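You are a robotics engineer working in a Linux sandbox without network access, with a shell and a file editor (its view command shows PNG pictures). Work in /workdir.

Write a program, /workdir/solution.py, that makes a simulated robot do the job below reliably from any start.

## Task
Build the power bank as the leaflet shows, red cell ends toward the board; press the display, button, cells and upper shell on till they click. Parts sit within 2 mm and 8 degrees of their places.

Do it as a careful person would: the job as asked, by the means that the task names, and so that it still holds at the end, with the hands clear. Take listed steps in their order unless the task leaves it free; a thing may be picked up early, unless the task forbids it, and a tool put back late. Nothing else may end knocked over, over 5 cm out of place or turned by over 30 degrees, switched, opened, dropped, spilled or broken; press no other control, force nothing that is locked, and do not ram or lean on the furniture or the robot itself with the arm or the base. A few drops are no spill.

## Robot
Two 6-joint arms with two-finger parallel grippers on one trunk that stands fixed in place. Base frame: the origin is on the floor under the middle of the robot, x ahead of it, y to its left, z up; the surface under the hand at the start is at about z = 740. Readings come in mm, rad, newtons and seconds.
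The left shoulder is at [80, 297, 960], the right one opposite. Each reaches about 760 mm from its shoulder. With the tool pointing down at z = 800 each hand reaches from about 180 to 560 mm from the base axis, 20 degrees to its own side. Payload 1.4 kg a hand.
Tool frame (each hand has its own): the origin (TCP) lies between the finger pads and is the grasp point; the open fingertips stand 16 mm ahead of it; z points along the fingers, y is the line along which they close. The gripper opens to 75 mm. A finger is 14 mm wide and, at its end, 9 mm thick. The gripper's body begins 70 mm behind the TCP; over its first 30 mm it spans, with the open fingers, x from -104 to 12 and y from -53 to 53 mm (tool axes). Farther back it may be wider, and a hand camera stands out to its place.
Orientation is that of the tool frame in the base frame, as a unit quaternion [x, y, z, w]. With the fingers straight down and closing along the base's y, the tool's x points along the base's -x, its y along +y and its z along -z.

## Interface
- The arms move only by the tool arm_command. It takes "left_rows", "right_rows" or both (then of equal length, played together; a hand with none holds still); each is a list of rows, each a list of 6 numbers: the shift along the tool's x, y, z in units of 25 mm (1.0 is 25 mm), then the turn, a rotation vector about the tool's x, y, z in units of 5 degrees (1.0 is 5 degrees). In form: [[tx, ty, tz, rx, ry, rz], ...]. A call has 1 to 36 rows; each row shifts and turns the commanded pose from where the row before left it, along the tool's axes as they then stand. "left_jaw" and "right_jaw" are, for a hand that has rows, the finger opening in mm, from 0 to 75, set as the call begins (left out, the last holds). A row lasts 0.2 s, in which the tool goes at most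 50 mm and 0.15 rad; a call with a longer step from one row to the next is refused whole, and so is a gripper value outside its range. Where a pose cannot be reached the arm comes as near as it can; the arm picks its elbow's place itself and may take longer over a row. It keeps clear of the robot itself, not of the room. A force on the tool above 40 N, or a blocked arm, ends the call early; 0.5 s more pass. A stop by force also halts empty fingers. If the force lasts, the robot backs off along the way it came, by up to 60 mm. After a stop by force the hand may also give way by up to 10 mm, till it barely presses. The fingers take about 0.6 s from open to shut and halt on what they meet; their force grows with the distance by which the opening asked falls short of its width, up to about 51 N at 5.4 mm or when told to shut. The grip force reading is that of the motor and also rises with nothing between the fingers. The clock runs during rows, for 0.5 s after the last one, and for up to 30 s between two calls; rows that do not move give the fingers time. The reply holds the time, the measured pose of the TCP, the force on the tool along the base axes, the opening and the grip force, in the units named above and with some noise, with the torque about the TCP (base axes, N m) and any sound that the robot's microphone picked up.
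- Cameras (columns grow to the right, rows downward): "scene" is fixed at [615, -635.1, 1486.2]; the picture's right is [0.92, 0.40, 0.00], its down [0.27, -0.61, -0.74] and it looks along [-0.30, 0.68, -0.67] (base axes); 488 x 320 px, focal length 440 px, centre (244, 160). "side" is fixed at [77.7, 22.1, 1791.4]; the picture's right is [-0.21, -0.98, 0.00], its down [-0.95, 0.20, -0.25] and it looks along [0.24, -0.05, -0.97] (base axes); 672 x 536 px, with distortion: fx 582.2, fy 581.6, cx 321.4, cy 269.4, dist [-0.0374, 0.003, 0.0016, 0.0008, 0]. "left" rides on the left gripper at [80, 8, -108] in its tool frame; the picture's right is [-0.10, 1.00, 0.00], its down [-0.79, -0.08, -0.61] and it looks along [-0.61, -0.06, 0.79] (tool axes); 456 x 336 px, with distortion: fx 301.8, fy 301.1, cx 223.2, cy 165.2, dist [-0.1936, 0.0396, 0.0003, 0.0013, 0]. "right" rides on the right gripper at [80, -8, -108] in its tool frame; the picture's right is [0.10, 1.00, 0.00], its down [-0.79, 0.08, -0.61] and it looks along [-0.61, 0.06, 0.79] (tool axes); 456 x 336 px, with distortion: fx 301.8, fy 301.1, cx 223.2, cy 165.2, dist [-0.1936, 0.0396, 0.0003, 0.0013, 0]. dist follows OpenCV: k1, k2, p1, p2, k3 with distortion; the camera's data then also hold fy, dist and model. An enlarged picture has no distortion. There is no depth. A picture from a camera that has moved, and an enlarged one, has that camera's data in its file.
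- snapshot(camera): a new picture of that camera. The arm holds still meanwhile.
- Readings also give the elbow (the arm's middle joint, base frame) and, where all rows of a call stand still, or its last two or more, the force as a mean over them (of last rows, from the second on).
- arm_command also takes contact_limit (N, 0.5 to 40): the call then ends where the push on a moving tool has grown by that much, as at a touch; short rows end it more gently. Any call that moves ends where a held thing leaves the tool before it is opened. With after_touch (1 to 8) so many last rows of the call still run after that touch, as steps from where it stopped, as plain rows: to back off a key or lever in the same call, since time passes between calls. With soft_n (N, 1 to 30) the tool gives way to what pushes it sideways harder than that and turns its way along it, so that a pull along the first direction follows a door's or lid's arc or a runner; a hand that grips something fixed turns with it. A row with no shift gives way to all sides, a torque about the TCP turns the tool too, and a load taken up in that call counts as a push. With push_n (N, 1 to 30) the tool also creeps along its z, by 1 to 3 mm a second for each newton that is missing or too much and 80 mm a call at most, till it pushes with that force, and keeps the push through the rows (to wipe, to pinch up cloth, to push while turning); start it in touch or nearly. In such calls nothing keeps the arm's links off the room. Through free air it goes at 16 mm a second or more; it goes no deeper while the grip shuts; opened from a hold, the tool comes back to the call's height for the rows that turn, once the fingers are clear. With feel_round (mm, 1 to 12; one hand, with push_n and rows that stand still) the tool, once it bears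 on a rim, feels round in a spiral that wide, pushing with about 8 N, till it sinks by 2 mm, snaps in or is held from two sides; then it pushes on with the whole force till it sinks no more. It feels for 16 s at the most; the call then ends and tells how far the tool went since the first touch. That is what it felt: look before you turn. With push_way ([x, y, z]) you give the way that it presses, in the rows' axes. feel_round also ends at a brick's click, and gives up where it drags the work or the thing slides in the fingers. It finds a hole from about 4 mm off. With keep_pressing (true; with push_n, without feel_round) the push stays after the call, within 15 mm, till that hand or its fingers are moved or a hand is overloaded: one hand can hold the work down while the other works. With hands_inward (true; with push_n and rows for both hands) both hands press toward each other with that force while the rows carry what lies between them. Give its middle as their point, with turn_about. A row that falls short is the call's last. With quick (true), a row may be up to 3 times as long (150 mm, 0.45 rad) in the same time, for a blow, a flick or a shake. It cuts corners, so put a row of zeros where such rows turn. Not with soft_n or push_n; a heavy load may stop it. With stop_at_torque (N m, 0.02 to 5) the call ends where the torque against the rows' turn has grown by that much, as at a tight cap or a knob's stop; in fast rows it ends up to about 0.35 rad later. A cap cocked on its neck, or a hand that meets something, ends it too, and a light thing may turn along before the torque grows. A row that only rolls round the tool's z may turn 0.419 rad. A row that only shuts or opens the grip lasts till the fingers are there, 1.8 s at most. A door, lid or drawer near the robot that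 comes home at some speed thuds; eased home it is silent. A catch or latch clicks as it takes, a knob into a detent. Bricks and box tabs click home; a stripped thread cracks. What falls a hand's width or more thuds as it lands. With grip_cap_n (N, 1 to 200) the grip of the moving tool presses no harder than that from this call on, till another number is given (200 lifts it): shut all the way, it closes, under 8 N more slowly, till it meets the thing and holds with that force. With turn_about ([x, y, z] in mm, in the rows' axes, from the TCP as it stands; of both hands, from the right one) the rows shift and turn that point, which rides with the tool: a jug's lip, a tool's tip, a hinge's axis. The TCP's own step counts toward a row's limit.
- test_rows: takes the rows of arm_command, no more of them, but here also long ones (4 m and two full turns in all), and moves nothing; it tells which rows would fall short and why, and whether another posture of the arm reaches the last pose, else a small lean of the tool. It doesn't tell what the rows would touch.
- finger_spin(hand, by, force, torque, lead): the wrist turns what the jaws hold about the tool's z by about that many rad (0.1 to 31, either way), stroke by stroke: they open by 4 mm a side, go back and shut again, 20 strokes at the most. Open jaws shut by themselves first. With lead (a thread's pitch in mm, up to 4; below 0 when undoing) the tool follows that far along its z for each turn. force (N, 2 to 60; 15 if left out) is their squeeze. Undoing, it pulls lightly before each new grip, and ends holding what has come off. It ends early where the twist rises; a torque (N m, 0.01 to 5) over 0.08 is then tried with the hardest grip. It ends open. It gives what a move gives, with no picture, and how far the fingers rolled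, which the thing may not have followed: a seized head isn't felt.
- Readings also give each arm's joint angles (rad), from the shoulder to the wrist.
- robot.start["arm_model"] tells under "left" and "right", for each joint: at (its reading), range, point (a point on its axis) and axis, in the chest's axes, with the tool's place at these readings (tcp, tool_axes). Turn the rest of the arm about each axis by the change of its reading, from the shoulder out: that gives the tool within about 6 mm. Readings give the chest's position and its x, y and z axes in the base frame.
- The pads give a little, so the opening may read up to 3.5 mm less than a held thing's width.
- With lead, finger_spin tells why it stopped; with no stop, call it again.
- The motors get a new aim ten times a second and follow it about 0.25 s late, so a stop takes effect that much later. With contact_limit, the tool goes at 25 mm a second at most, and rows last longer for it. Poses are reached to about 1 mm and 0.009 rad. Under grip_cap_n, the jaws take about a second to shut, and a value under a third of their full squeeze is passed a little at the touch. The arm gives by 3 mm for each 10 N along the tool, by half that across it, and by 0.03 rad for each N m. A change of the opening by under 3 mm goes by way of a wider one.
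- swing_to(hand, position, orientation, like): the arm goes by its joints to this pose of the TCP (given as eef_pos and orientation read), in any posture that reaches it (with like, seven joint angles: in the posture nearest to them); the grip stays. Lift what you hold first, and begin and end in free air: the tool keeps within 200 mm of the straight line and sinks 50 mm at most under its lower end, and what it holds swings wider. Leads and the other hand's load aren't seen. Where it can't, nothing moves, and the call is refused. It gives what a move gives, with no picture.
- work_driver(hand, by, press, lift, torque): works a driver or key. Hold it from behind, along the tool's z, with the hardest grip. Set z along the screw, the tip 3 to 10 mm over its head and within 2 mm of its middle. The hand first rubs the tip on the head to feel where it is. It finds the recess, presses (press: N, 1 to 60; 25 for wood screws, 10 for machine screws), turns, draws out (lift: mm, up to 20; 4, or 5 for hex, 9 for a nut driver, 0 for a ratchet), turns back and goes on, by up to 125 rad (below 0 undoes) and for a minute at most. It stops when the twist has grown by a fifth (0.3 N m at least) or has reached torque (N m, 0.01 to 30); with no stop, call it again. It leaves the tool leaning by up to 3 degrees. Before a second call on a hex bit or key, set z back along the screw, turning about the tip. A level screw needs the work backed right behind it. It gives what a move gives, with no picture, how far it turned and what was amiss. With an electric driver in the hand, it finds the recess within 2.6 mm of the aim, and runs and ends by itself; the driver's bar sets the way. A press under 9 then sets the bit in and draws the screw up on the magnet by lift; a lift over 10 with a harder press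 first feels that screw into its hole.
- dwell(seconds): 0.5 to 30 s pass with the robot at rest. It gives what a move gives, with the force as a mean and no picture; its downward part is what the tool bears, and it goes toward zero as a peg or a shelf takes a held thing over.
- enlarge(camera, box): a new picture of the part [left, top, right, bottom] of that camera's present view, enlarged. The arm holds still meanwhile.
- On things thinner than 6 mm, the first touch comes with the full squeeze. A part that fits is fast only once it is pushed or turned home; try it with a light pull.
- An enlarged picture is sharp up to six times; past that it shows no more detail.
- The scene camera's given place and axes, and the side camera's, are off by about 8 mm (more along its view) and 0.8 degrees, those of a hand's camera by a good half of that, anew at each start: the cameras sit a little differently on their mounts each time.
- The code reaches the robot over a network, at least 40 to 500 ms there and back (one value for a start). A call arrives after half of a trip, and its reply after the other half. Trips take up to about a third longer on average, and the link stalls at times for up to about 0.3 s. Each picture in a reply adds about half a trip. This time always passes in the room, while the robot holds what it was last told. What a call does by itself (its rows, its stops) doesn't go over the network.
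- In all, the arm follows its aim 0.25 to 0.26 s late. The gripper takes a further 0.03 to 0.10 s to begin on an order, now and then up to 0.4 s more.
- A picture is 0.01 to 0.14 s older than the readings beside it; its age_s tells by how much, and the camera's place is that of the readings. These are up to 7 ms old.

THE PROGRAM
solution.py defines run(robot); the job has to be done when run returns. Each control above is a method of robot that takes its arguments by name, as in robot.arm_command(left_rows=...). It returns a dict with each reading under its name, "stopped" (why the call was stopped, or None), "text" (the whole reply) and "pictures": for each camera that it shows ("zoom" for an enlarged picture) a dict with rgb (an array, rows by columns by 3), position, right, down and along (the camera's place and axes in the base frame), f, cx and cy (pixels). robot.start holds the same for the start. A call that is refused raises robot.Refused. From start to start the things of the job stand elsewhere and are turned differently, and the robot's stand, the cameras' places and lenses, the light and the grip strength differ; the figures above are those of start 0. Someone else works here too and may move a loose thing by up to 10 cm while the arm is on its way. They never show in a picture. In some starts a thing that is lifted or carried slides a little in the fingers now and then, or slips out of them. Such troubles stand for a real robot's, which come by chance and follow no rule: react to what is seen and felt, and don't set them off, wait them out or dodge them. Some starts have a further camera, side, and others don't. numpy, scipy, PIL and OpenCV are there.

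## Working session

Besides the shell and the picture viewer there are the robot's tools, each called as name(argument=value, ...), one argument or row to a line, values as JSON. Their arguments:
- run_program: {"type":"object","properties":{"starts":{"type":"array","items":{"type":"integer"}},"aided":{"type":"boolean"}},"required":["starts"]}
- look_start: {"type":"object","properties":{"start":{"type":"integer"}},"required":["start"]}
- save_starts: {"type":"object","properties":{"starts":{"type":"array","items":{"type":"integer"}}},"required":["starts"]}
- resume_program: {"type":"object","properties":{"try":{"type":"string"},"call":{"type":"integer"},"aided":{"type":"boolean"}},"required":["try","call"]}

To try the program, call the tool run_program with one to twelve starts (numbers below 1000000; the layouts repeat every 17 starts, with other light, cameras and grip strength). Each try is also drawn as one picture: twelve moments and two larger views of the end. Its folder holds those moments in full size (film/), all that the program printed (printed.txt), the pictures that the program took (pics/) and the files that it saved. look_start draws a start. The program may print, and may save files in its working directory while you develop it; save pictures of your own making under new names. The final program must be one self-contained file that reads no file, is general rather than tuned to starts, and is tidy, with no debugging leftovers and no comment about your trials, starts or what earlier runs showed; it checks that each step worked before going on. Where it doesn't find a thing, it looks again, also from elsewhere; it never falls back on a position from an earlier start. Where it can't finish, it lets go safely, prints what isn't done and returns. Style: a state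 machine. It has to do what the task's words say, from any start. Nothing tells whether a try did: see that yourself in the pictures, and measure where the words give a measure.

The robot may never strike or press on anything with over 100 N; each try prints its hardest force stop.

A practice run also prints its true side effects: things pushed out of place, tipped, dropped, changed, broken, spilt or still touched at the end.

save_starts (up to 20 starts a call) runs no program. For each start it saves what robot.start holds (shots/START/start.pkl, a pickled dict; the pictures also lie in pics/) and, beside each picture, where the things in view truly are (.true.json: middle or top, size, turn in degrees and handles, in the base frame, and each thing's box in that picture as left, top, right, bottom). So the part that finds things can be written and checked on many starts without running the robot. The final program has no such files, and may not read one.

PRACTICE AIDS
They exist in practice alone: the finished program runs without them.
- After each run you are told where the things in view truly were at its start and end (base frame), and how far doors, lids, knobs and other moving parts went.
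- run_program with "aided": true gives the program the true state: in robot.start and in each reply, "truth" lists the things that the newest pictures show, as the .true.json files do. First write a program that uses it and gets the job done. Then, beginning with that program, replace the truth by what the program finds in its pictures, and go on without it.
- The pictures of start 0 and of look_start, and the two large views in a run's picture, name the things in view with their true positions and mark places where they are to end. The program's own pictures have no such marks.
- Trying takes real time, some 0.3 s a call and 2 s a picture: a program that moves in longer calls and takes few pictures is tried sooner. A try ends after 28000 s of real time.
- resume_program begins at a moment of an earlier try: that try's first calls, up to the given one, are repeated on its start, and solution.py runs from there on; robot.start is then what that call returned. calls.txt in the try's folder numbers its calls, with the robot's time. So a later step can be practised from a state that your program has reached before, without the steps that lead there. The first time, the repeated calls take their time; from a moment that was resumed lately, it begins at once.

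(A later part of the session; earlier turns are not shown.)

```bash
cd /workdir; ls; wc -l src/*; cat dev/ed.py; cat dev/hooks.py
```

```text
dev
mont.py
pics
runs
shots
snaps
solution.py
src
start0
tmp
    97 src/10_geom.py
    96 src/20_shapes.py
    76 src/22_models.py
   111 src/23_kinds.py
    36 src/25_palette.py
   246 src/30_vision.py
    74 src/40_belief.py
   277 src/50_arm.py
   201 src/60_world.py
   262 src/65_search.py
   146 src/70_room.py
   236 src/80_plan.py
   400 src/90_job.py
  2258 total
def sub(f,a,b,n=1):
    f='/workdir/src/'+f if '/' not in f else f
    s=open(f).read();assert s.count(a)>=1,(f,a);open(f,'w').write(s.replace(a,b) if n==0 else s.replace(a,b,n))
def cut(f,a,b,new):
    """replaces from the start of a up to the start of b"""
    f='/workdir/src/'+f if '/' not in f else f
    s=open(f).read();i=s.index(a);j=s.index(b,i+1) if b else len(s);open(f,'w').write(s[:i]+new+s[j:])
# ---- development hooks ----
import pickle, time, os, traceback
NAMES={'white lower shell':LOWER,'black contact bar':BAR,'yellow torch module':TORCH,'green charger board':BOARD,'blue charge display':DISPLAY,'red button cap':BUTTON,'purple cell':CELL,'grey upper shell':UPPER}
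DEV=dict(calls=0,n=0,truth=[],log=[],replies=[],t0=time.time());NOTES=open('notes.txt','w')
def note(*a):
    def f(x):
        if isinstance(x,np.ndarray) and x.shape==(6,): return '[%.1f %.1f %.1f | %.1f %.1f %.1f]'%(*x[:3],*x[3:]/DEG)
        if isinstance(x,np.ndarray): return str(np.round(x,1).tolist())
        return '%.2f'%x if isinstance(x,float) else str(x)
    NOTES.write('%d %s\n'%(DEV['calls'],' '.join(map(f,a))));NOTES.flush()
class Proxy:
    def __init__(s,robot): s.robot=robot;s.start=robot.start;s.Refused=robot.Refused;DEV['truth']=robot.start.get('truth',[])
    def __getattr__(s,name):
        def call(**k):
            if DEV['calls']>DEV.get('cap',1100): raise RuntimeError('call cap')
            try: r=getattr(s.robot,name)(**k)
            except s.Refused as e:
                DEV['calls']+=1;DEV['replies'].append(('refused',k,str(e)));note('REFUSED',name,str(e)[:200]);raise
            DEV['calls']+=1
            DEV['replies'].append((name,k,dict(r,pictures={c:{a:b for a,b in p.items() if a!='rgb'} for c,p in r.get('pictures',{}).items()})))
            if r.get('truth'):DEV['truth']=r['truth']
            extra=[l for l in r['text'].split('\n') if l and not l.startswith(('left_','right_','time_s','chest','left joints','right joints','truth','head pan','stops so far'))]
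            if extra and name!='enlarge' and 'every row is in' not in r['text'] or any('heard' in l for l in extra):note('REPLY',r.get('stopped'),[l[:150] for l in extra])
            return r
        return call
def overlay(pic,items,others=(),text=''):
    im=np.clip(pic.rgb,0,255).astype('u1')
    for shape,T in items:
        o=find_outline(pic,shape,T,others)
        if not len(o.points): continue
        off,cl=find_edges(pic,o,3)
        for p,a,c in zip(o.pixels,off,cl):
            cv2.circle(im,tuple(int(round(v*16)) for v in p),12,(0,255,0) if abs(a)<1.3 and c>.15 else (255,0,255),-1,cv2.LINE_AA,4)
    cv2.putText(im,text,(4,14),0,0.5,(255,255,0),1)
    return im
def save_overlay(picture,shape,T,others,name,text):
    DEV['n']+=1;cv2.imwrite('m%03d_%d_%s.jpg'%(DEV['calls'],DEV['n'],name[:3]),overlay(picture,[(shape,T)],others,'%d %s %s'%(DEV['calls'],name,text))[...,::-1])
def record(world,arm,thing,picture,fit,ok,what):
    DEV['log'].append(dict(call=DEV['calls'],what=what,kind=thing.kind.name,ok=ok,support=fit.support,side=arm.side,balance=arm.balance,f=picture.f,centre=picture.centre,eye=picture.eye,T=fit.T,width=arm.width,hand=arm.pose(),me=world.things.index(thing),
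        seated=[world.things.index(t) for t in world.seated.values()],
        things=[(t.kind.name,t.pose(),'arm' if isinstance(t.carrier,Arm) else 'shell' if t.carrier else None) if t.known else None for t in world.things]))
_fit=fit_shape
def fit_shape(picture,shape,T,prior,spread,others=(),*a,**k):
    f=_fit(picture,shape,T,prior,spread,others,*a,**k);DEV['fit']=(f,shape,others,prior);DEV['fits']=DEV.get('fits',[])[-3:]+[f];return f
_take=World.take_in
def take_in(self,arm,thing,picture,fit):
    f,shape,others,prior=DEV['fit']
    save_overlay(picture,shape,fit.T,others,thing.kind.name,'%.2f %d'%(fit.support,fit.count));record(self,arm,thing,picture,fit,True,'take')
    note('  see',thing.kind.name,fit.support,fit.count,twist(inv(prior)@fit.T))
    _take(self,arm,thing,picture,fit)
World.take_in=take_in
_measure=World.measure
def measure(self,arm,thing,picture,*a,**k):
    ok=_measure(self,arm,thing,picture,*a,**k)
    if not ok:
        f,shape,others,prior=DEV['fit'];f=max(DEV['fits'][-2:],key=lambda f:f.support)
        save_overlay(picture,shape,f.T,others,thing.kind.name,'FAIL %.2f %d'%(f.support,f.count));record(self,arm,thing,picture,f,False,'measure')
        note('UNSEEN',thing.kind.name,f.support,f.count,twist(inv(prior)@f.T))
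    return ok
World.measure=measure
_rec=recognise
def recognise(picture,kind,shape,point,others,tumbled=False):
    m=_rec(picture,kind,shape,point,others,tumbled)
    note('  rec',kind.name+'*'*tumbled,m.sure(),float(m.likeness),m.fit.support,m.fit.count,float(m.in_view),apply(m.fit.T,shape.middle),kind.face_down(m.fit.T))
    if not m.sure() and m.likeness>-1: save_overlay(picture,shape,m.fit.T,others,kind.name,'NO %.2f %.2f'%(m.likeness,m.fit.support))
    return m
_choose=Job.choose
def choose(self):
    if not DEV.get('listed') and self.room.drawn and not self.missing():
        DEV['listed']=True
        for t in self.world.things: note('THING',t.kind.name,*((t.middle(),heading(t.pose()[:3,0])/DEG,t.kind.face_down(t.pose())) if t.known else ['MISSING']))
        if DEV.get('survey_only'): return None
    return _choose(self)
Job.choose=choose
def run(robot):
    job=Job(Proxy(robot));DEV['job']=job
    try: job.run()
    except Exception: note(traceback.format_exc());print('CRASH',traceback.format_exc()[-300:])
    finally:
        for a in job.world.arms: note(a.side,'offsets',(a.offsets.value*1000).round().tolist(),'sag',a.sag.value*1000,'stand',a.stand.value)
        note('real time',time.time()-DEV['t0']);pickle.dump(DEV['log'],open('log.pkl','wb'));pickle.dump((robot.start,DEV['replies']),open('replies.pkl','wb'))
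```

```bash
cd /workdir; cat src/90_job.py
```

```text
# ---------------------------------------------------------------------------
# The job, as a state machine: each state is a method that returns the next one
# ---------------------------------------------------------------------------

GENTLE_FORCE, GRIP_FORCE = 5.0, 20.0
SEAT_TOLERANCE = 1.5
PARK, PARK_LEAN = (300, 295, 1160), 48 * DEG
# Rounds of poses from which the left hand looks over the bench: position, yaw and lean. The right hand mirrors them.
SURVEYS = ((((220, 110, 980), 40, 8), ((260, 170, 1000), 0, -6), ((390, 170, 1000), 0, 0), ((465, 150, 1000), 0, 16)),
           (((240, 290, 980), -25, 6), ((220, 100, 970), 45, 8), ((310, 130, 980), 45, 10), ((470, 160, 990), 15, 18)),
           (((200, 230, 940), 0, -8), ((260, 20, 970), -40, 14), ((380, 190, 970), 45, 14), ((390, 190, 960), 25, 12)),
           (((290, 40, 970), -25, -8), ((270, 280, 970), 15, -8), ((410, 270, 980), 10, 6), ((430, 30, 980), -20, 8)))
# Where a part does not go in, it is tried so many mm off along the tool's x and y.
NUDGES = ((0, 0), (0, 0), (1, 0), (-1, 0), (0, 0.8), (0, -0.8), (2, 0), (-2, 0))


def parked(arm):
    return hand_pose(np.multiply(PARK, (1, arm.sign, 1)), 0, PARK_LEAN)


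class NoWay(Blocked):
    """A move was not begun, as the arm could not have followed it."""


class Dropped(Exception):
    """The part has left the fingers."""


class Job:
    def __init__(self, robot):
        self.robot, self.world, self.room = robot, World(robot), Room()
        self.finder, self.planner = Finder(self.world), Planner(self.world, self.room)
        self.shell, self.seated = self.world.shell, self.world.seated
        self.busy = None        # the arm that is out over the bench
        self.move = None
        self.tries = Counter()
        self.trouble = None

    def run(self):
        state = self.start
        while state is not None:
            try:
                state = state()
            except (Blocked, Dropped, self.robot.Refused) as trouble:
                print(f"Interrupted: {trouble}")
                stops, state = self.count("stop"), self.recover
                if stops >= 12:
                    self.trouble = "the arms are stopped again and again"
                if stops >= 18:
                    break
        left = ", ".join(kind.name for kind, _ in STEPS[len(self.seated):])
        print(f"Not done, as {self.trouble}. Still to be fitted: {left}." if left else "The power bank is built.")

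    # -- Helpers --------------------------------------------------------------

    def count(self, what):
        """Counts a try of something in the present step; gives the number of tries before it."""
        self.tries[len(self.seated), what] += 1
        return self.tries[len(self.seated), what] - 1

    def stop(self, reason):
        self.trouble = reason
        return self.finish

    def holding(self):
        return self.move is not None and self.move.thing.carrier is self.move.arm

    def slipped(self):
        return self.holding() and self.move.arm.width < (2 if self.move.grasp.rough else self.move.width - 2.5)

    def missing(self):
        """The kinds to be sought: at the beginning all that lack a part, later those that the step cannot do without."""
        if not self.seated and self.tries[0, "survey"] <= 2:
            return [thing.kind for thing in self.world.things if not thing.known]
        return [kind for kind in (LOWER, STEPS[len(self.seated)][0]) if not any(t.known for t in self.world.loose(kind))]

    def unconfirmed(self):
        kinds = {LOWER, UPPER} & {LOWER, STEPS[len(self.seated)][0]}
        return [thing for thing in self.world.riders(None) if thing.kind in kinds and not thing.confirmed]

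    def seat(self, height=0.0):
        return self.shell.pose() @ shift(z=height) @ STEPS[len(self.seated)][1]

    def hand_for(self, T):
        """The pose of the hand that holds its part at T."""
        return T @ inv(self.move.thing.node.value)

    def grip_pose(self, lift=0.0):
        """The hand's pose for the planned grasp, or so far over it."""
        thing, grasp = self.move.thing, self.move.grasp
        return shift(z=lift) @ workable((thing.pose() @ grasp.G)[None], grasp.width, thing.points()[:, 2].min())[0][0]

    def park(self):
        if self.busy is not None:
            self.travel(self.busy, parked(self.busy))
        self.busy = None

    def travel(self, arm, goal, width=None, onward=None):
        """Brings a hand to a goal, from which it may have to go on to another pose, and opens it."""
        if self.busy is not arm:
            self.park()
        self.busy, arm.trim = arm, arm.trim / 2
        ways = ([arm.aim(T) for T in route] for route in self.planner.routes(arm, goal))
        way = next((way for way in ways if arm.can_follow(way, onward)), None)
        if way is None:
            self.planner.failures.append((arm, goal))
            raise NoWay(f"the {arm.side} arm finds no way")
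        arm.send(way + way[-1:], **({} if width is None else {arm.side + "_jaw": float(min(width, OPEN))}))

    def look_from(self, arm, view):
        self.travel(arm, view, None if self.world.riders(arm) else OPEN)
        picture = arm.picture()
        if not arm.knows_fingers and not self.world.riders(arm):
            self.world.find_fingers(arm, picture)
            tips = apply(arm.pose(), box(0, (0, 6), both(42), (-14, 16))[1])
            arm.knows_fingers = self.world.find_fingers(arm, arm.picture(tips, 3))
        self.room.add(arm, picture)
        self.finder.spot(arm, picture)

    def align(self, wanted, look, points, tolerance):
        """Settles the hand on the pose wanted() till, after look(), these points of the hand are near enough."""
        arm = self.move.arm
        for attempt in range(12):
            if not arm.gets_to(wanted()):
                return False
            arm.settle(wanted())
            if not look():
                return False
            error = np.linalg.norm((apply(arm.pose(), points) - apply(wanted(), points))[:, :2], axis=1).max()
            note("align", attempt, error, twist(inv(wanted()) @ arm.pose()))
            if error > 15 and attempt > 1:
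                return False
            arm.retrim(1.0 if error > 3 else max(1 / (1 + 0.7 * attempt), 0.35))
            if error < tolerance * (1 + attempt / 6):
                return True
        return False

    def release_height(self):
        """How far over its seat the part has to be let go, for the fingertips to clear what is in the shell."""
        across = self.move.arm.width / 2 + np.arange(1, FINGER_THICKNESS + 1.5)
        tips = [FINGERTIP + (x, y, 0) for x in np.linspace(*both(FINGER_WIDTH / 2), 15) for y in (*across, *-across)]
        tips = apply(inv(self.shell.pose()) @ self.hand_for(self.seat()), tips)
        sky = tips[0] + 1e5 * Z
        sunk = (1 - self.world.whole_shape(self.shell).cast(sky, tips - sky)[0].min()) * 1e5
        return max(self.move.thing.kind.release, sunk)

    def see_load(self, picture=None):
        """Feels and looks whether the part is still held as it was; tells whether it can go into the shell so."""
        thing, arm, grasp = self.move.thing, self.move.arm, self.move.grasp
        if self.slipped():
            raise Dropped(f"the {thing.kind.name} slipped out")
        seen = picture is not None and self.world.measure(arm, thing, picture, 6)
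        if not (seen or self.world.see(arm, thing) or self.world.see(arm, thing, 16)):
            return False
        slid = apply(inv(thing.node.value), FINGERTIP) - apply(grasp.G, FINGERTIP)
        note("in hand", slid, rotvec(thing.node.value @ grasp.G) / DEG, self.release_height() if self.move.direct else "")
        return (self.move.direct and np.abs(slid).max() < 6 and slid[2] < 2.5
                and np.linalg.norm(rotvec(thing.node.value @ grasp.G)) < 0.3 and self.release_height() < thing.kind.entry - 2.5)

    def see_load_and_seat(self):
        thing, arm = self.move.thing, self.move.arm
        around = apply(self.seat(), box(0, both(32), both(32), (0, 10))[1])
        picture = arm.picture(np.vstack([around, thing.points()]), 6)
        return self.see_load(picture) and self.world.measure(arm, self.shell, picture, 4)

    def let_go(self, play):
        thing, arm = self.move.thing, self.move.arm
        arm.jaws(arm.width + 1 + 2 * play)
        thing.hand_to(None)
        thing.loosen(2, 0.1, 1)
        self.rise()

    def rise(self):
        """Lifts the empty fingers straight out and clear of all things, then opens them to clear the view."""
        arm = self.move.arm
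        arm.lift_to(arm.pose()[2, 3] + max(self.planner.clearance().lift(arm.pose(), OPEN), 16))
        arm.jaws(OPEN)

    def shun(self):
        """Makes the next plans avoid the pose in which the hand is."""
        self.planner.failures.append((self.busy, self.busy.pose()))
        return self.choose

    # -- States ---------------------------------------------------------------

    def start(self):
        for arm in self.world.arms:
            self.busy = arm
            arm.swing(parked(arm))
        self.busy = None
        return self.survey

    def survey(self):
        """Looks over the whole bench; later, where there are leads and elsewhere, till what is missing has been found."""
        first, number = not self.room.drawn, self.count("survey")
        if number > 2 * len(SURVEYS):
            return self.stop(f"the {self.missing()[0].name} was not found")
        views = [] if first else [self.planner.view_of(place) for place in self.finder.best_leads(self.missing())]
        views += [(arm, hand_pose(np.multiply(position, (1, arm.sign, 1)), yaw * arm.sign * DEG, lean * DEG))
                  for arm in sorted(self.world.arms, key=lambda arm: arm is not self.busy)
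                  for position, yaw, lean in SURVEYS[number % len(SURVEYS)]]
        for arm, view in views:
            if first or self.missing() and self.planner.clearance().cost(arm, view[None], OPEN)[0] < HOPELESS / 2:
                with contextlib.suppress(NoWay):
                    self.look_from(arm, view)
        self.room.draw([thing for thing in self.world.riders(None) if not self.seated and number < 3])
        return self.choose

    def study(self):
        """Makes sure which way a shell lies, from where all of it shows."""
        thing = self.unconfirmed()[0]
        arm, view = self.planner.view_of(thing.middle())
        self.travel(arm, view, None if self.world.riders(arm) else OPEN)
        self.finder.confirm(arm, thing)
        return self.choose if thing.confirmed else self.shun

    def choose(self):
        steps = STEPS[len(self.seated):]
        if not steps:
            return self.finish
        if self.missing() or not self.room.drawn:
            return self.survey
        if self.unconfirmed() and self.count("study") < 6:
            return self.study
        if self.holding():
            return self.carry
        kind = steps[0][0]
        if self.count("plan") > 20:
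            return self.stop(f"the {kind.name} did not go in")
        things = [thing for thing in self.world.loose(kind) if thing.known]
        inside = [thing for thing in things if (np.abs(apply(inv(self.shell.pose()), thing.middle())) < (98, 30, 60)).all()]
        self.move = self.planner.plan(inside or things, steps)
        awkward = self.planner.shell_costs(self.shell.pose()[None], steps)[0]
        if awkward > AWKWARD and not inside and self.count("shift") < 4:
            better = self.planner.plan([self.shell], steps)
            if better.cost < min(4 * awkward, HOPELESS / 2):
                self.move = better
        thing = self.move.thing
        note("MOVE", thing.kind.name, self.move.arm.side, "r" if self.move.grasp.rough else thing.kind.grasps.index(self.move.grasp), self.move.direct, self.move.cost)
        if self.move.cost > HOPELESS:
            return self.stop(f"the {kind.name} is out of reach")
        alike = inv(thing.pose()) @ self.move.origin
        self.world.belief.assign(thing.node, lambda: thing.node.value @ alike)
        return self.approach

    def approach(self):
        thing, arm, planned = self.move.thing, self.move.arm, self.grip_pose()
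        width = self.move.grasp.width + 36
        self.move.hover = self.planner.clearance().lift(planned, width)
        self.travel(arm, self.grip_pose(self.move.hover) @ shift(z=-33), width, planned)
        if not self.finder.confirm(arm, thing):
            return self.shun if self.count("doubt") else self.choose
        return self.grip if arm.gets_to(self.grip_pose()) and distance(planned, self.grip_pose()) < 10 else self.choose

    def grip(self):
        thing, arm, grasp = self.move.thing, self.move.arm, self.move.grasp
        tolerance = 2.0 if grasp.rough else 1.4
        if not self.align(lambda: self.grip_pose(self.move.hover), lambda: self.world.see(arm, thing), [FINGERTIP], tolerance):
            return self.shun
        arm.jaws(grasp.width + self.planner.clearance(thing).play(self.grip_pose(), grasp.width))
        left = arm.lower_to(self.grip_pose()[2, 3])
        note("at grip", twist(inv(self.grip_pose()) @ arm.pose()))
        for force in (GENTLE_FORCE, GRIP_FORCE)[not grasp.rough:] if left < 3 else ():
            arm.jaws(0, force)
        note("width", arm.width)
        if not (2 if grasp.rough else grasp.width - 3.5) < arm.width < grasp.width + 1.5:
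            arm.jaws(max(grasp.width, arm.width) + 9)
            thing.loosen(3, 0.15, 0.5)
            self.rise()
            return self.shun
        self.move.width = arm.width
        thing.grip(arm, grasp)
        arm.lift_to(arm.pose()[2, 3] + max(self.move.hover, 20))
        return self.carry

    def carry(self):
        """Brings the part over its seat, if it can go in as it is held."""
        thing, arm = self.move.thing, self.move.arm
        if not (self.see_load() and self.count("carry") < 12
                and self.planner.can_seat(arm, self.hand_for(self.seat()), self.move.grasp.width)):
            return self.set_aside
        over = self.hand_for(self.seat(thing.kind.entry + 35)) @ shift(y=40 * (thing.kind is UPPER))
        self.travel(arm, over, onward=self.hand_for(self.seat()))
        if not self.world.see(arm, self.shell, 10):
            self.finder.lose(arm, self.shell)
            return self.choose
        return self.insert

    def set_aside(self):
        """Sets the part down on bare bench, to take it anew."""
        thing, arm = self.move.thing, self.move.arm
        self.room.draw([])
        place = self.planner.place_for(self.move, STEPS[len(self.seated):])

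        def down(height=0.0):
            T = workable(self.hand_for(place)[None], self.move.grasp.width, BENCH_TOP)[0][0]
            points = np.vstack([apply(thing.node.value, thing.kind.shape.points), TIP_CORNERS])
            return shift(z=BENCH_TOP + height - apply(T, points)[:, 2].min()) @ T

        self.travel(arm, down(40), onward=down())
        self.see_load()
        arm.settle(down(14))
        arm.retrim()
        arm.lower_to(down(-1)[2, 3])
        self.let_go(6)
        if self.trouble:
            return self.finish
        thing.rest(Ground())
        self.finder.confirm(arm, thing)
        note("set aside", thing.known, twist(inv(place) @ thing.pose()))
        return self.choose

    def insert(self):
        thing, arm, kind = self.move.thing, self.move.arm, self.move.thing.kind
        nudge = shift(*NUDGES[self.tries[len(self.seated), "miss"] % len(NUDGES)])
        corners = apply(thing.node.value, kind.shape.corners)

        def over(aside=0.0):
            return self.hand_for(self.seat(kind.entry + HOVER)) @ nudge @ shift(y=aside)

        if kind is UPPER:
            # It hides the lower shell, so the hand lines up beside it and goes the rest of the way by its readings.
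            aligned = (self.align(lambda: over(32), self.see_load_and_seat, corners, 2.5)
                       and self.align(over, self.see_load, corners, 1.0))
        else:
            aligned = self.align(over, self.see_load_and_seat, corners, 0.7)
        if not aligned:
            return self.carry
        arm.clicked, release = False, self.release_height()
        left = arm.lower_to(self.hand_for(self.seat(release))[2, 3])
        note("down", left, twist(inv(self.seat()) @ thing.pose()), arm.push, arm.clicked)
        if kind.click and not kind.release:
            arm.press(min(kind.click, 15), self.hand_for(self.seat(-3))[2, 3])
            note("pressed", twist(inv(self.seat()) @ thing.pose()), arm.clicked)
        if not arm.clicked and apply(inv(self.seat(release)), thing.pose()[:3, 3])[2] > 2.5:
            arm.move_down(-kind.entry - HOVER, 4)
            if self.count("miss") % 5 < 4:
                return self.insert
            self.shun()
            return self.set_aside
        self.let_go(kind.play)
        return self.inspect

    def inspect(self):
        thing, arm, kind = self.move.thing, self.move.arm, self.move.thing.kind
        seat = STEPS[len(self.seated)][1]
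        error = self.world.seat_error(arm, thing, seat)
        note("INSPECT", kind.name, error, twist(inv(seat) @ thing.node.value), arm.clicked)
        if arm.clicked if kind.click else error < SEAT_TOLERANCE:
            thing.put(seat, self.shell, np.zeros(6))
            self.seated[len(self.seated)] = thing
            return self.choose
        if error < 6 and self.count("press") % 3 < 2:
            return self.press
        thing.hand_to(None)
        if error == math.inf:
            self.finder.lose(arm, thing)
        return self.choose

    def press(self):
        """Presses on the part with the fingertips."""
        thing, arm, kind = self.move.thing, self.move.arm, self.move.thing.kind
        top = np.array([*apply(self.move.grasp.G, FINGERTIP)[:2], kind.shape.high[2]])
        axes = self.move.grasp.G[:3, :3]
        T = self.seat() @ pose(top, axes) @ shift(*-FINGERTIP) @ shift(x=-5 * (axes[2, 2] > -0.99))
        proud = max(apply(thing.pose(), top)[2] - apply(self.seat(), top)[2], 0)
        arm.jaws(6 if kind in (CELL, UPPER) else 1)
        if self.align(lambda: shift(z=proud + HOVER) @ T, lambda: True, [FINGERTIP], 1.0):
            arm.lower_to(T[2, 3] + 1)
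            arm.press(kind.click or 7, T[2, 3] - 4)
        note("fingertips", twist(inv(T) @ arm.pose()), arm.clicked)
        self.rise()
        return self.inspect

    def recover(self):
        arm, dropped = self.busy, self.slipped()
        if dropped:
            self.move.thing.hand_to(None)
        if arm is not None:
            if not dropped:
                self.shun()
            arm.back_off()
        if dropped:
            arm.jaws(OPEN)
            self.finder.lose(arm, self.move.thing)
        elif self.holding():
            self.move.direct = False
        return self.finish if self.trouble else self.choose

    def finish(self):
        if self.holding():
            if self.count("finish") < 3:
                return self.set_aside
            self.move.arm.lower_to(self.move.arm.pose()[2, 3] - self.move.thing.points()[:, 2].min() + BENCH_TOP)
            self.let_go(6)
        self.park()


def run(robot):
    Job(robot).run()
```

```bash
cd /workdir; cat src/80_plan.py
```

```text
# ---------------------------------------------------------------------------
# Planning: which hand takes a part how, and whether it must be set down on the way
# ---------------------------------------------------------------------------

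# With the fingertips on the bench, the heels touch it at one lean and the camera at another; each lies so far from them.
HEEL_LEAN, HEEL_REACH, CAMERA_LEAN, CAMERA_REACH = 22 * DEG, 54.0, 50 * DEG, 150.0
CARRY_HEIGHT = BENCH_TOP + 45
HOME = np.array([300.0, 0.0])
AWKWARD, FAIR, HOPELESS = 8.0, 15.0, 100.0


def workable(poses, width, floor):
    """Hand poses with their fingertips kept off the floor and their lean limited to suit, and what that costs."""
    lean = np.arctan2(-poses[:, 2, 0], -poses[:, 2, 2])
    slant = np.abs(poses[:, 2, 1])
    height = poses[:, 2, :3] @ FINGERTIP + poses[:, 2, 3] - slant * (width / 2 + FINGER_THICKNESS + 3) - floor - 0.8
    corner = FINGER_WIDTH / 2 * np.abs(np.sin(lean.clip(-HEEL_LEAN - 0.07, CAMERA_LEAN + 0.04)))
    room = np.clip(height, corner, 14)
    excess = lean - np.clip(lean, -HEEL_LEAN - room / HEEL_REACH, CAMERA_LEAN + room / CAMERA_REACH)
    upright = np.tile(np.eye(4), (len(poses), 1, 1))
    upright[:, :3, :3] = Rotation.from_rotvec(np.outer(excess, Y)).as_matrix()
    poses = poses @ shift(*FINGERTIP) @ upright @ shift(*-FINGERTIP)
    rise = np.clip(corner - height, 0, None)
    poses[:, 2, 3] += rise
    fine = (np.abs(excess) < 13 * DEG) & (slant < 0.4) & (rise < corner + 2.5 * np.cos(lean))
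    return poses, np.where(fine, rise / 6 + 3 * np.abs(excess), np.inf)


def outline_of(points, count):
    """So many points on each side of the outline that these points have from above."""
    hull = cv2.convexHull(np.float32(points[:, :2]))[:, 0]
    return np.linspace(hull, np.roll(hull, 1, 0), count).reshape(-1, 2)


def rough_grasps(thing, arm):
    """Grasps for where the arm can only just reach. They are not square to the part, which turns as the fingers shut.

    The fingertips should go some way past its widest place, or it may be squeezed out ahead of them. Where they
    cannot, a long, thin part can still be caught by its nearest corner.
    """
    T, points = thing.pose(), thing.points()
    bearing, tall = heading(thing.middle() - SHOULDER * (1, arm.sign, 1)), np.ptp(points[:, 2])
    depths, grasps = (6, 9, 13, 20) + (0,) * (thing.kind.spin is None), []
    for yaw, lean, depth in itertools.product(np.arange(-36, 37, 6), np.array([30, 42, 50, 55]) * DEG, depths):
        frame = turn(Z, bearing + yaw * DEG)
        x, y, z = apply(inv(frame), points).T
        across = (y.min() + y.max()) / 2
        widest = x[np.abs(y - across) > np.ptp(y) / 2 - 0.3].min()
        front = min(widest + depth, x.mean() + 12) if depth else x.min() + 9
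        height = max(min(8 + 4 * (lean > CAMERA_LEAN + 0.05), 0.7 * tall), FINGER_WIDTH / 2 * math.sin(lean) + 1)
        corner = min((tall - 2 - height) / math.sin(lean), FINGER_WIDTH / 2) * math.cos(lean)
        G = inv(T) @ frame @ hand_pose((front - corner, across, z.min() + height), 0, lean) @ shift(*-FINGERTIP)
        skew = math.acos(min(np.abs(G[:3, 1]).max(), 1))
        risk = 500 / depth ** 2 if depth else 30 - min(np.ptp(y) / 4, x.mean() - x.min())
        grasps.append(Grasp(G, np.ptp(y), False, 5 * skew + risk + max(np.ptp(y) - 60, 0) / 2, True))
    return grasps


@dataclass
class Move:
    thing: Thing
    arm: Arm
    grasp: Grasp
    origin: np.ndarray      # the part's pose where it is taken, turned in the way that goes with the grasp
    direct: bool            # whether it goes into the shell without being set down
    cost: float
    hover: float = 0.0      # how far over the grasp the hand lines up
    width: float = 0.0      # the opening at which the fingers took hold


class Planner:
    def __init__(self, world, room):
        self.world, self.room = world, room
        self.failures = []      # arms, and poses in which they did not get on

    def clearance(self, *without):
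        return Clearance(self.room, [thing for thing in self.world.things if thing.known and thing not in without
                                     and thing.carrier not in (*without, *self.world.arms)])

    def hand_costs(self, clearance, arm, poses, width):
        """The cost of hand poses, which is the higher the more they are like those that have failed."""
        costs = 1 + clearance.cost(arm, poses, width)
        for T in (T for by, T in self.failures if by is arm):
            near = np.linalg.norm(poses[:, :2, 3] - T[:2, 3], axis=1) < 20
            costs += 3 * near * np.exp(8 * ((poses[:, :3, :3] * T[:3, :3]).sum((1, 2)) - 3))
        return costs

    def grasp_costs(self, clearance, kind, grasps, rests):
        """For each pose of a part at rest, each arm and each grasp: the cost of that hand pose."""
        floors = np.array([apply(T, kind.shape.points)[:, 2].min() for T in rests])
        costs = np.full((len(rests), 2, len(grasps)), np.inf)
        for number, grasp in enumerate(grasps):
            poses, cost = workable(rests @ grasp.G, grasp.width, floors)
            some = np.flatnonzero(np.isfinite(cost))
            for side, arm in enumerate(self.world.arms if len(some) else ()):
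                costs[some, side, number] = (cost[some] + grasp.cost * (not grasp.fits)
                                             + self.hand_costs(clearance, arm, poses[some], grasp.width))
        return costs

    def seat_costs(self, clearance, grasps, seats):
        """As grasp_costs, for putting a part into its seat."""
        costs = np.full((len(seats), 2, len(grasps)), np.inf)
        for number, grasp in enumerate(grasps):
            for side, arm in enumerate(self.world.arms if grasp.fits else ()):
                costs[:, side, number] = grasp.cost + self.hand_costs(clearance, arm, seats @ grasp.G, grasp.width)
        return costs

    def resting_places(self, clearance, kind, faces):
        """Poses in which a part could be set down on bare bench, at places spread about the middle."""
        taken = np.float32(~self.room.bench | (clearance.wide > BENCH_TOP))
        crowded = np.float32(cv2.dilate(clearance.tops, disc(36)) > 0)
        half = math.ceil(kind.shape.reach / GRID) + 1
        places = []
        for face, yaw in itertools.product(faces, np.arange(0, 360, 15 if kind.shape.reach > 50 else 30)):
            T = kind.resting(face, (0, 0, 0), yaw * DEG)
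            foot = np.zeros((2 * half + 1,) * 2, np.float32)
            cv2.fillConvexPoly(foot, np.int32(np.rint(outline_of(apply(T, kind.shape.points), 1)[:, ::-1] / GRID)) + half, 1)
            free = (cv2.filter2D(taken, -1, foot) < 0.5) & (MAP_CELLS[..., 0] > 220)
            fits, crowding = MAP_CELLS[free], cv2.filter2D(crowded, -1, foot / foot.sum())[free]
            for wish in itertools.product((290, 370, 440), (-200, -70, 70, 200)) if len(fits) else ():
                places.append(shift(*fits[(np.linalg.norm(fits - wish, axis=1) + 200 * crowding).argmin()], BENCH_TOP) @ T)
        return np.unique(np.reshape(places, (-1, 4, 4)), axis=0)

    def can_seat(self, arm, hand, width):
        """Whether an arm can take this pose over the shell."""
        loads = self.world.riders(arm)
        return self.clearance(self.world.shell, *loads).cost(arm, hand[None], width)[0] < HOPELESS / 2

    def shell_costs(self, poses, steps):
        """For poses of the lower shell: the cost of the hardest of these steps."""
        clearance = Clearance(self.room, [])
        return np.max([self.seat_costs(clearance, kind.grasps, poses @ seat).min((1, 2)) for kind, seat in steps], 0)

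    def plan(self, things, steps):
        """The first move on the cheapest way to bring one of these parts into its seat; it may be to move another away.

        For the lower shell: to a place at which all the steps can be done.
        """
        kind, grasps = things[0].kind, things[0].kind.grasps
        move = self.cheapest(things, steps, grasps)
        for thing in things if move.cost > FAIR and kind.shape.reach < 50 else ():
            rough = [grasp for arm in self.world.arms for grasp in rough_grasps(thing, arm)]
            costs = self.grasp_costs(self.clearance(thing), kind, rough, thing.pose()[None]).min((0, 1))
            more = kind.grasps + [rough[k] for k in np.argsort(costs)[:8]]
            if (other := self.cheapest([thing], steps, more)).cost <= move.cost:
                move, grasps = other, more
        return move if move.cost < FAIR else self.make_room(move, steps, grasps)

    def make_room(self, move, steps, grasps):
        """The move that takes away a part which is in the way of this move, or else this move."""
        def pick_cost(*without):
            return self.grasp_costs(self.clearance(thing, *without), thing.kind, grasps, origins).min()

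        thing = move.thing
        origins = thing.pose() @ np.array(thing.kind.turns)
        near = [other for other in self.world.riders(None) if other is not thing and distance(other.pose(), thing.pose()) < 200]
        other = min(near, key=pick_cost, default=thing)
        if pick_cost(other) < pick_cost() - 8:
            away = self.cheapest([other], steps, other.kind.grasps, False)
            return away if away.cost < move.cost else move
        return move

    def ways(self, things, steps, grasps):
        """For a part that is held, by each arm and in each grasp: the costs of seating it at once, and of going on by
        way of each of some resting places; and those places."""
        kind, shell = things[0].kind, self.world.shell
        upright = all(kind.face_down(thing.pose()) is kind.faces[0] for thing in things)
        clearance = self.clearance(*things[:1] if len(things) == 1 else ())
        places = self.resting_places(clearance, kind, kind.faces[:1] if upright else kind.faces)
        costs = self.grasp_costs(clearance, kind, grasps, places) + 1
        if kind is LOWER:
            finish, resting = np.full(costs.shape[1:], np.inf), 5 * self.shell_costs(places, steps)
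        else:
            seat = shell.pose() @ next(seat for fitted, seat in steps if fitted is kind)
            finish = self.seat_costs(self.clearance(shell, *things), grasps, seat[None])[0]
            resting = np.full(len(places), np.inf)
        for _ in range(4):
            held = np.minimum(finish, (costs + resting[:, None, None]).min(0, initial=np.inf))
            resting = np.minimum(resting, (costs + held).min((1, 2)))
        return finish, costs + resting[:, None, None], places

    def cheapest(self, things, steps, grasps, due=True):
        finish, onward, _ = self.ways(things, steps, grasps)
        finish = np.where(due, finish, np.inf)
        held, moves = np.minimum(finish, onward.min(0, initial=np.inf)), []
        for thing in things:
            origins = thing.pose() @ np.array(thing.kind.turns)
            total = held + self.grasp_costs(self.clearance(thing), thing.kind, grasps, origins)
            alike, side, number = np.unravel_index(total.argmin(), total.shape)
            moves.append(Move(thing, self.world.arms[side], grasps[number], origins[alike],
                              bool(finish[side, number] <= held[side, number] < np.inf), total.min()))
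        return min(moves, key=lambda move: move.cost)

    def place_for(self, move, steps):
        """Where best to set down the part that is held; where it came from, if nothing else will do."""
        thing = move.thing
        present = Grasp(inv(thing.node.value), move.width, False, HOPELESS)
        _, onward, places = self.ways([thing], steps, thing.kind.grasps + [present])
        costs = onward[:, self.world.arms.index(move.arm), -1]
        return places[costs.argmin()] if np.isfinite(costs).any() else move.origin

    def view_of(self, point):
        """An arm, and a pose from which its camera shows all about a point, clear of the fingers."""
        clearance, views = self.clearance(), []
        for arm in self.world.arms:
            target = apply(arm.mount.value, (0, -60, 340))
            turns = [hand_pose((0, 0, 0), yaw * DEG, lean * DEG) for yaw in range(-90, 91, 15) for lean in range(-30, 31, 10)]
            poses = np.array([shift(*point) @ T @ shift(*-target) for T in turns])
            steepness = poses[:, 2, :3] @ unit(target - arm.mount.value[:3, 3])
            costs = self.hand_costs(clearance, arm, poses, OPEN) + 8 * steepness + poses[:, 0, 0] + 10 * bool(self.world.riders(arm))
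            views.append((costs.min(), arm.side, arm, poses[costs.argmin()]))
        return min(views)[2:]

    def routes(self, arm, goal):
        """Ways from where a hand is to a goal, the best first: up, across by the joints, and down; some of them bowed."""
        start, clearance = arm.pose(), self.clearance()
        load = np.vstack([TIP_CORNERS, *(apply(thing.node.value, thing.kind.shape.corners)
                                         for thing in self.world.riders(arm))])
        first, last = joints_for(start, arm.sign), joints_for(goal, arm.sign)
        shares = np.linspace(0, 1, 2 + int(np.abs((last - first) * (18, 14, 12, 10, 9, 9)).max()))
        level = np.array([tool_at(first + share * (last - first), arm.sign) for share in shares])
        lowest = (level[:, 2, :3] @ np.vstack([load, CAMERA_POINTS, BODY_POINTS]).T).min(1)
        level[:, 2, 3] = np.maximum(start[2, 3] + shares * (goal[2, 3] - start[2, 3]), CARRY_HEIGHT - lowest)
        bow = np.sqrt(np.sin(math.pi * shares).clip(0))
        homeward = HOME - level[:, :2, 3]
        homeward /= np.maximum(np.linalg.norm(homeward, axis=1, keepdims=True), 100)
        routes = []
        for pull, lift in itertools.product((0, 50, 110), (0, 60)):
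            path = level.copy()
            path[:, :3, 3] += bow[:, None] * np.c_[pull * homeward, np.full(len(path), lift)]
            cost = clearance.body_cost(path, load) + np.minimum(arm.reach_cost(path), 3)
            routes.append((cost.max() + cost.mean() + (pull + lift) / 100, len(routes), path))
        for _, _, path in sorted(routes):
            yield [T for A, B in zip([start, *path], [*path, goal]) for T in between(A, B)]
```

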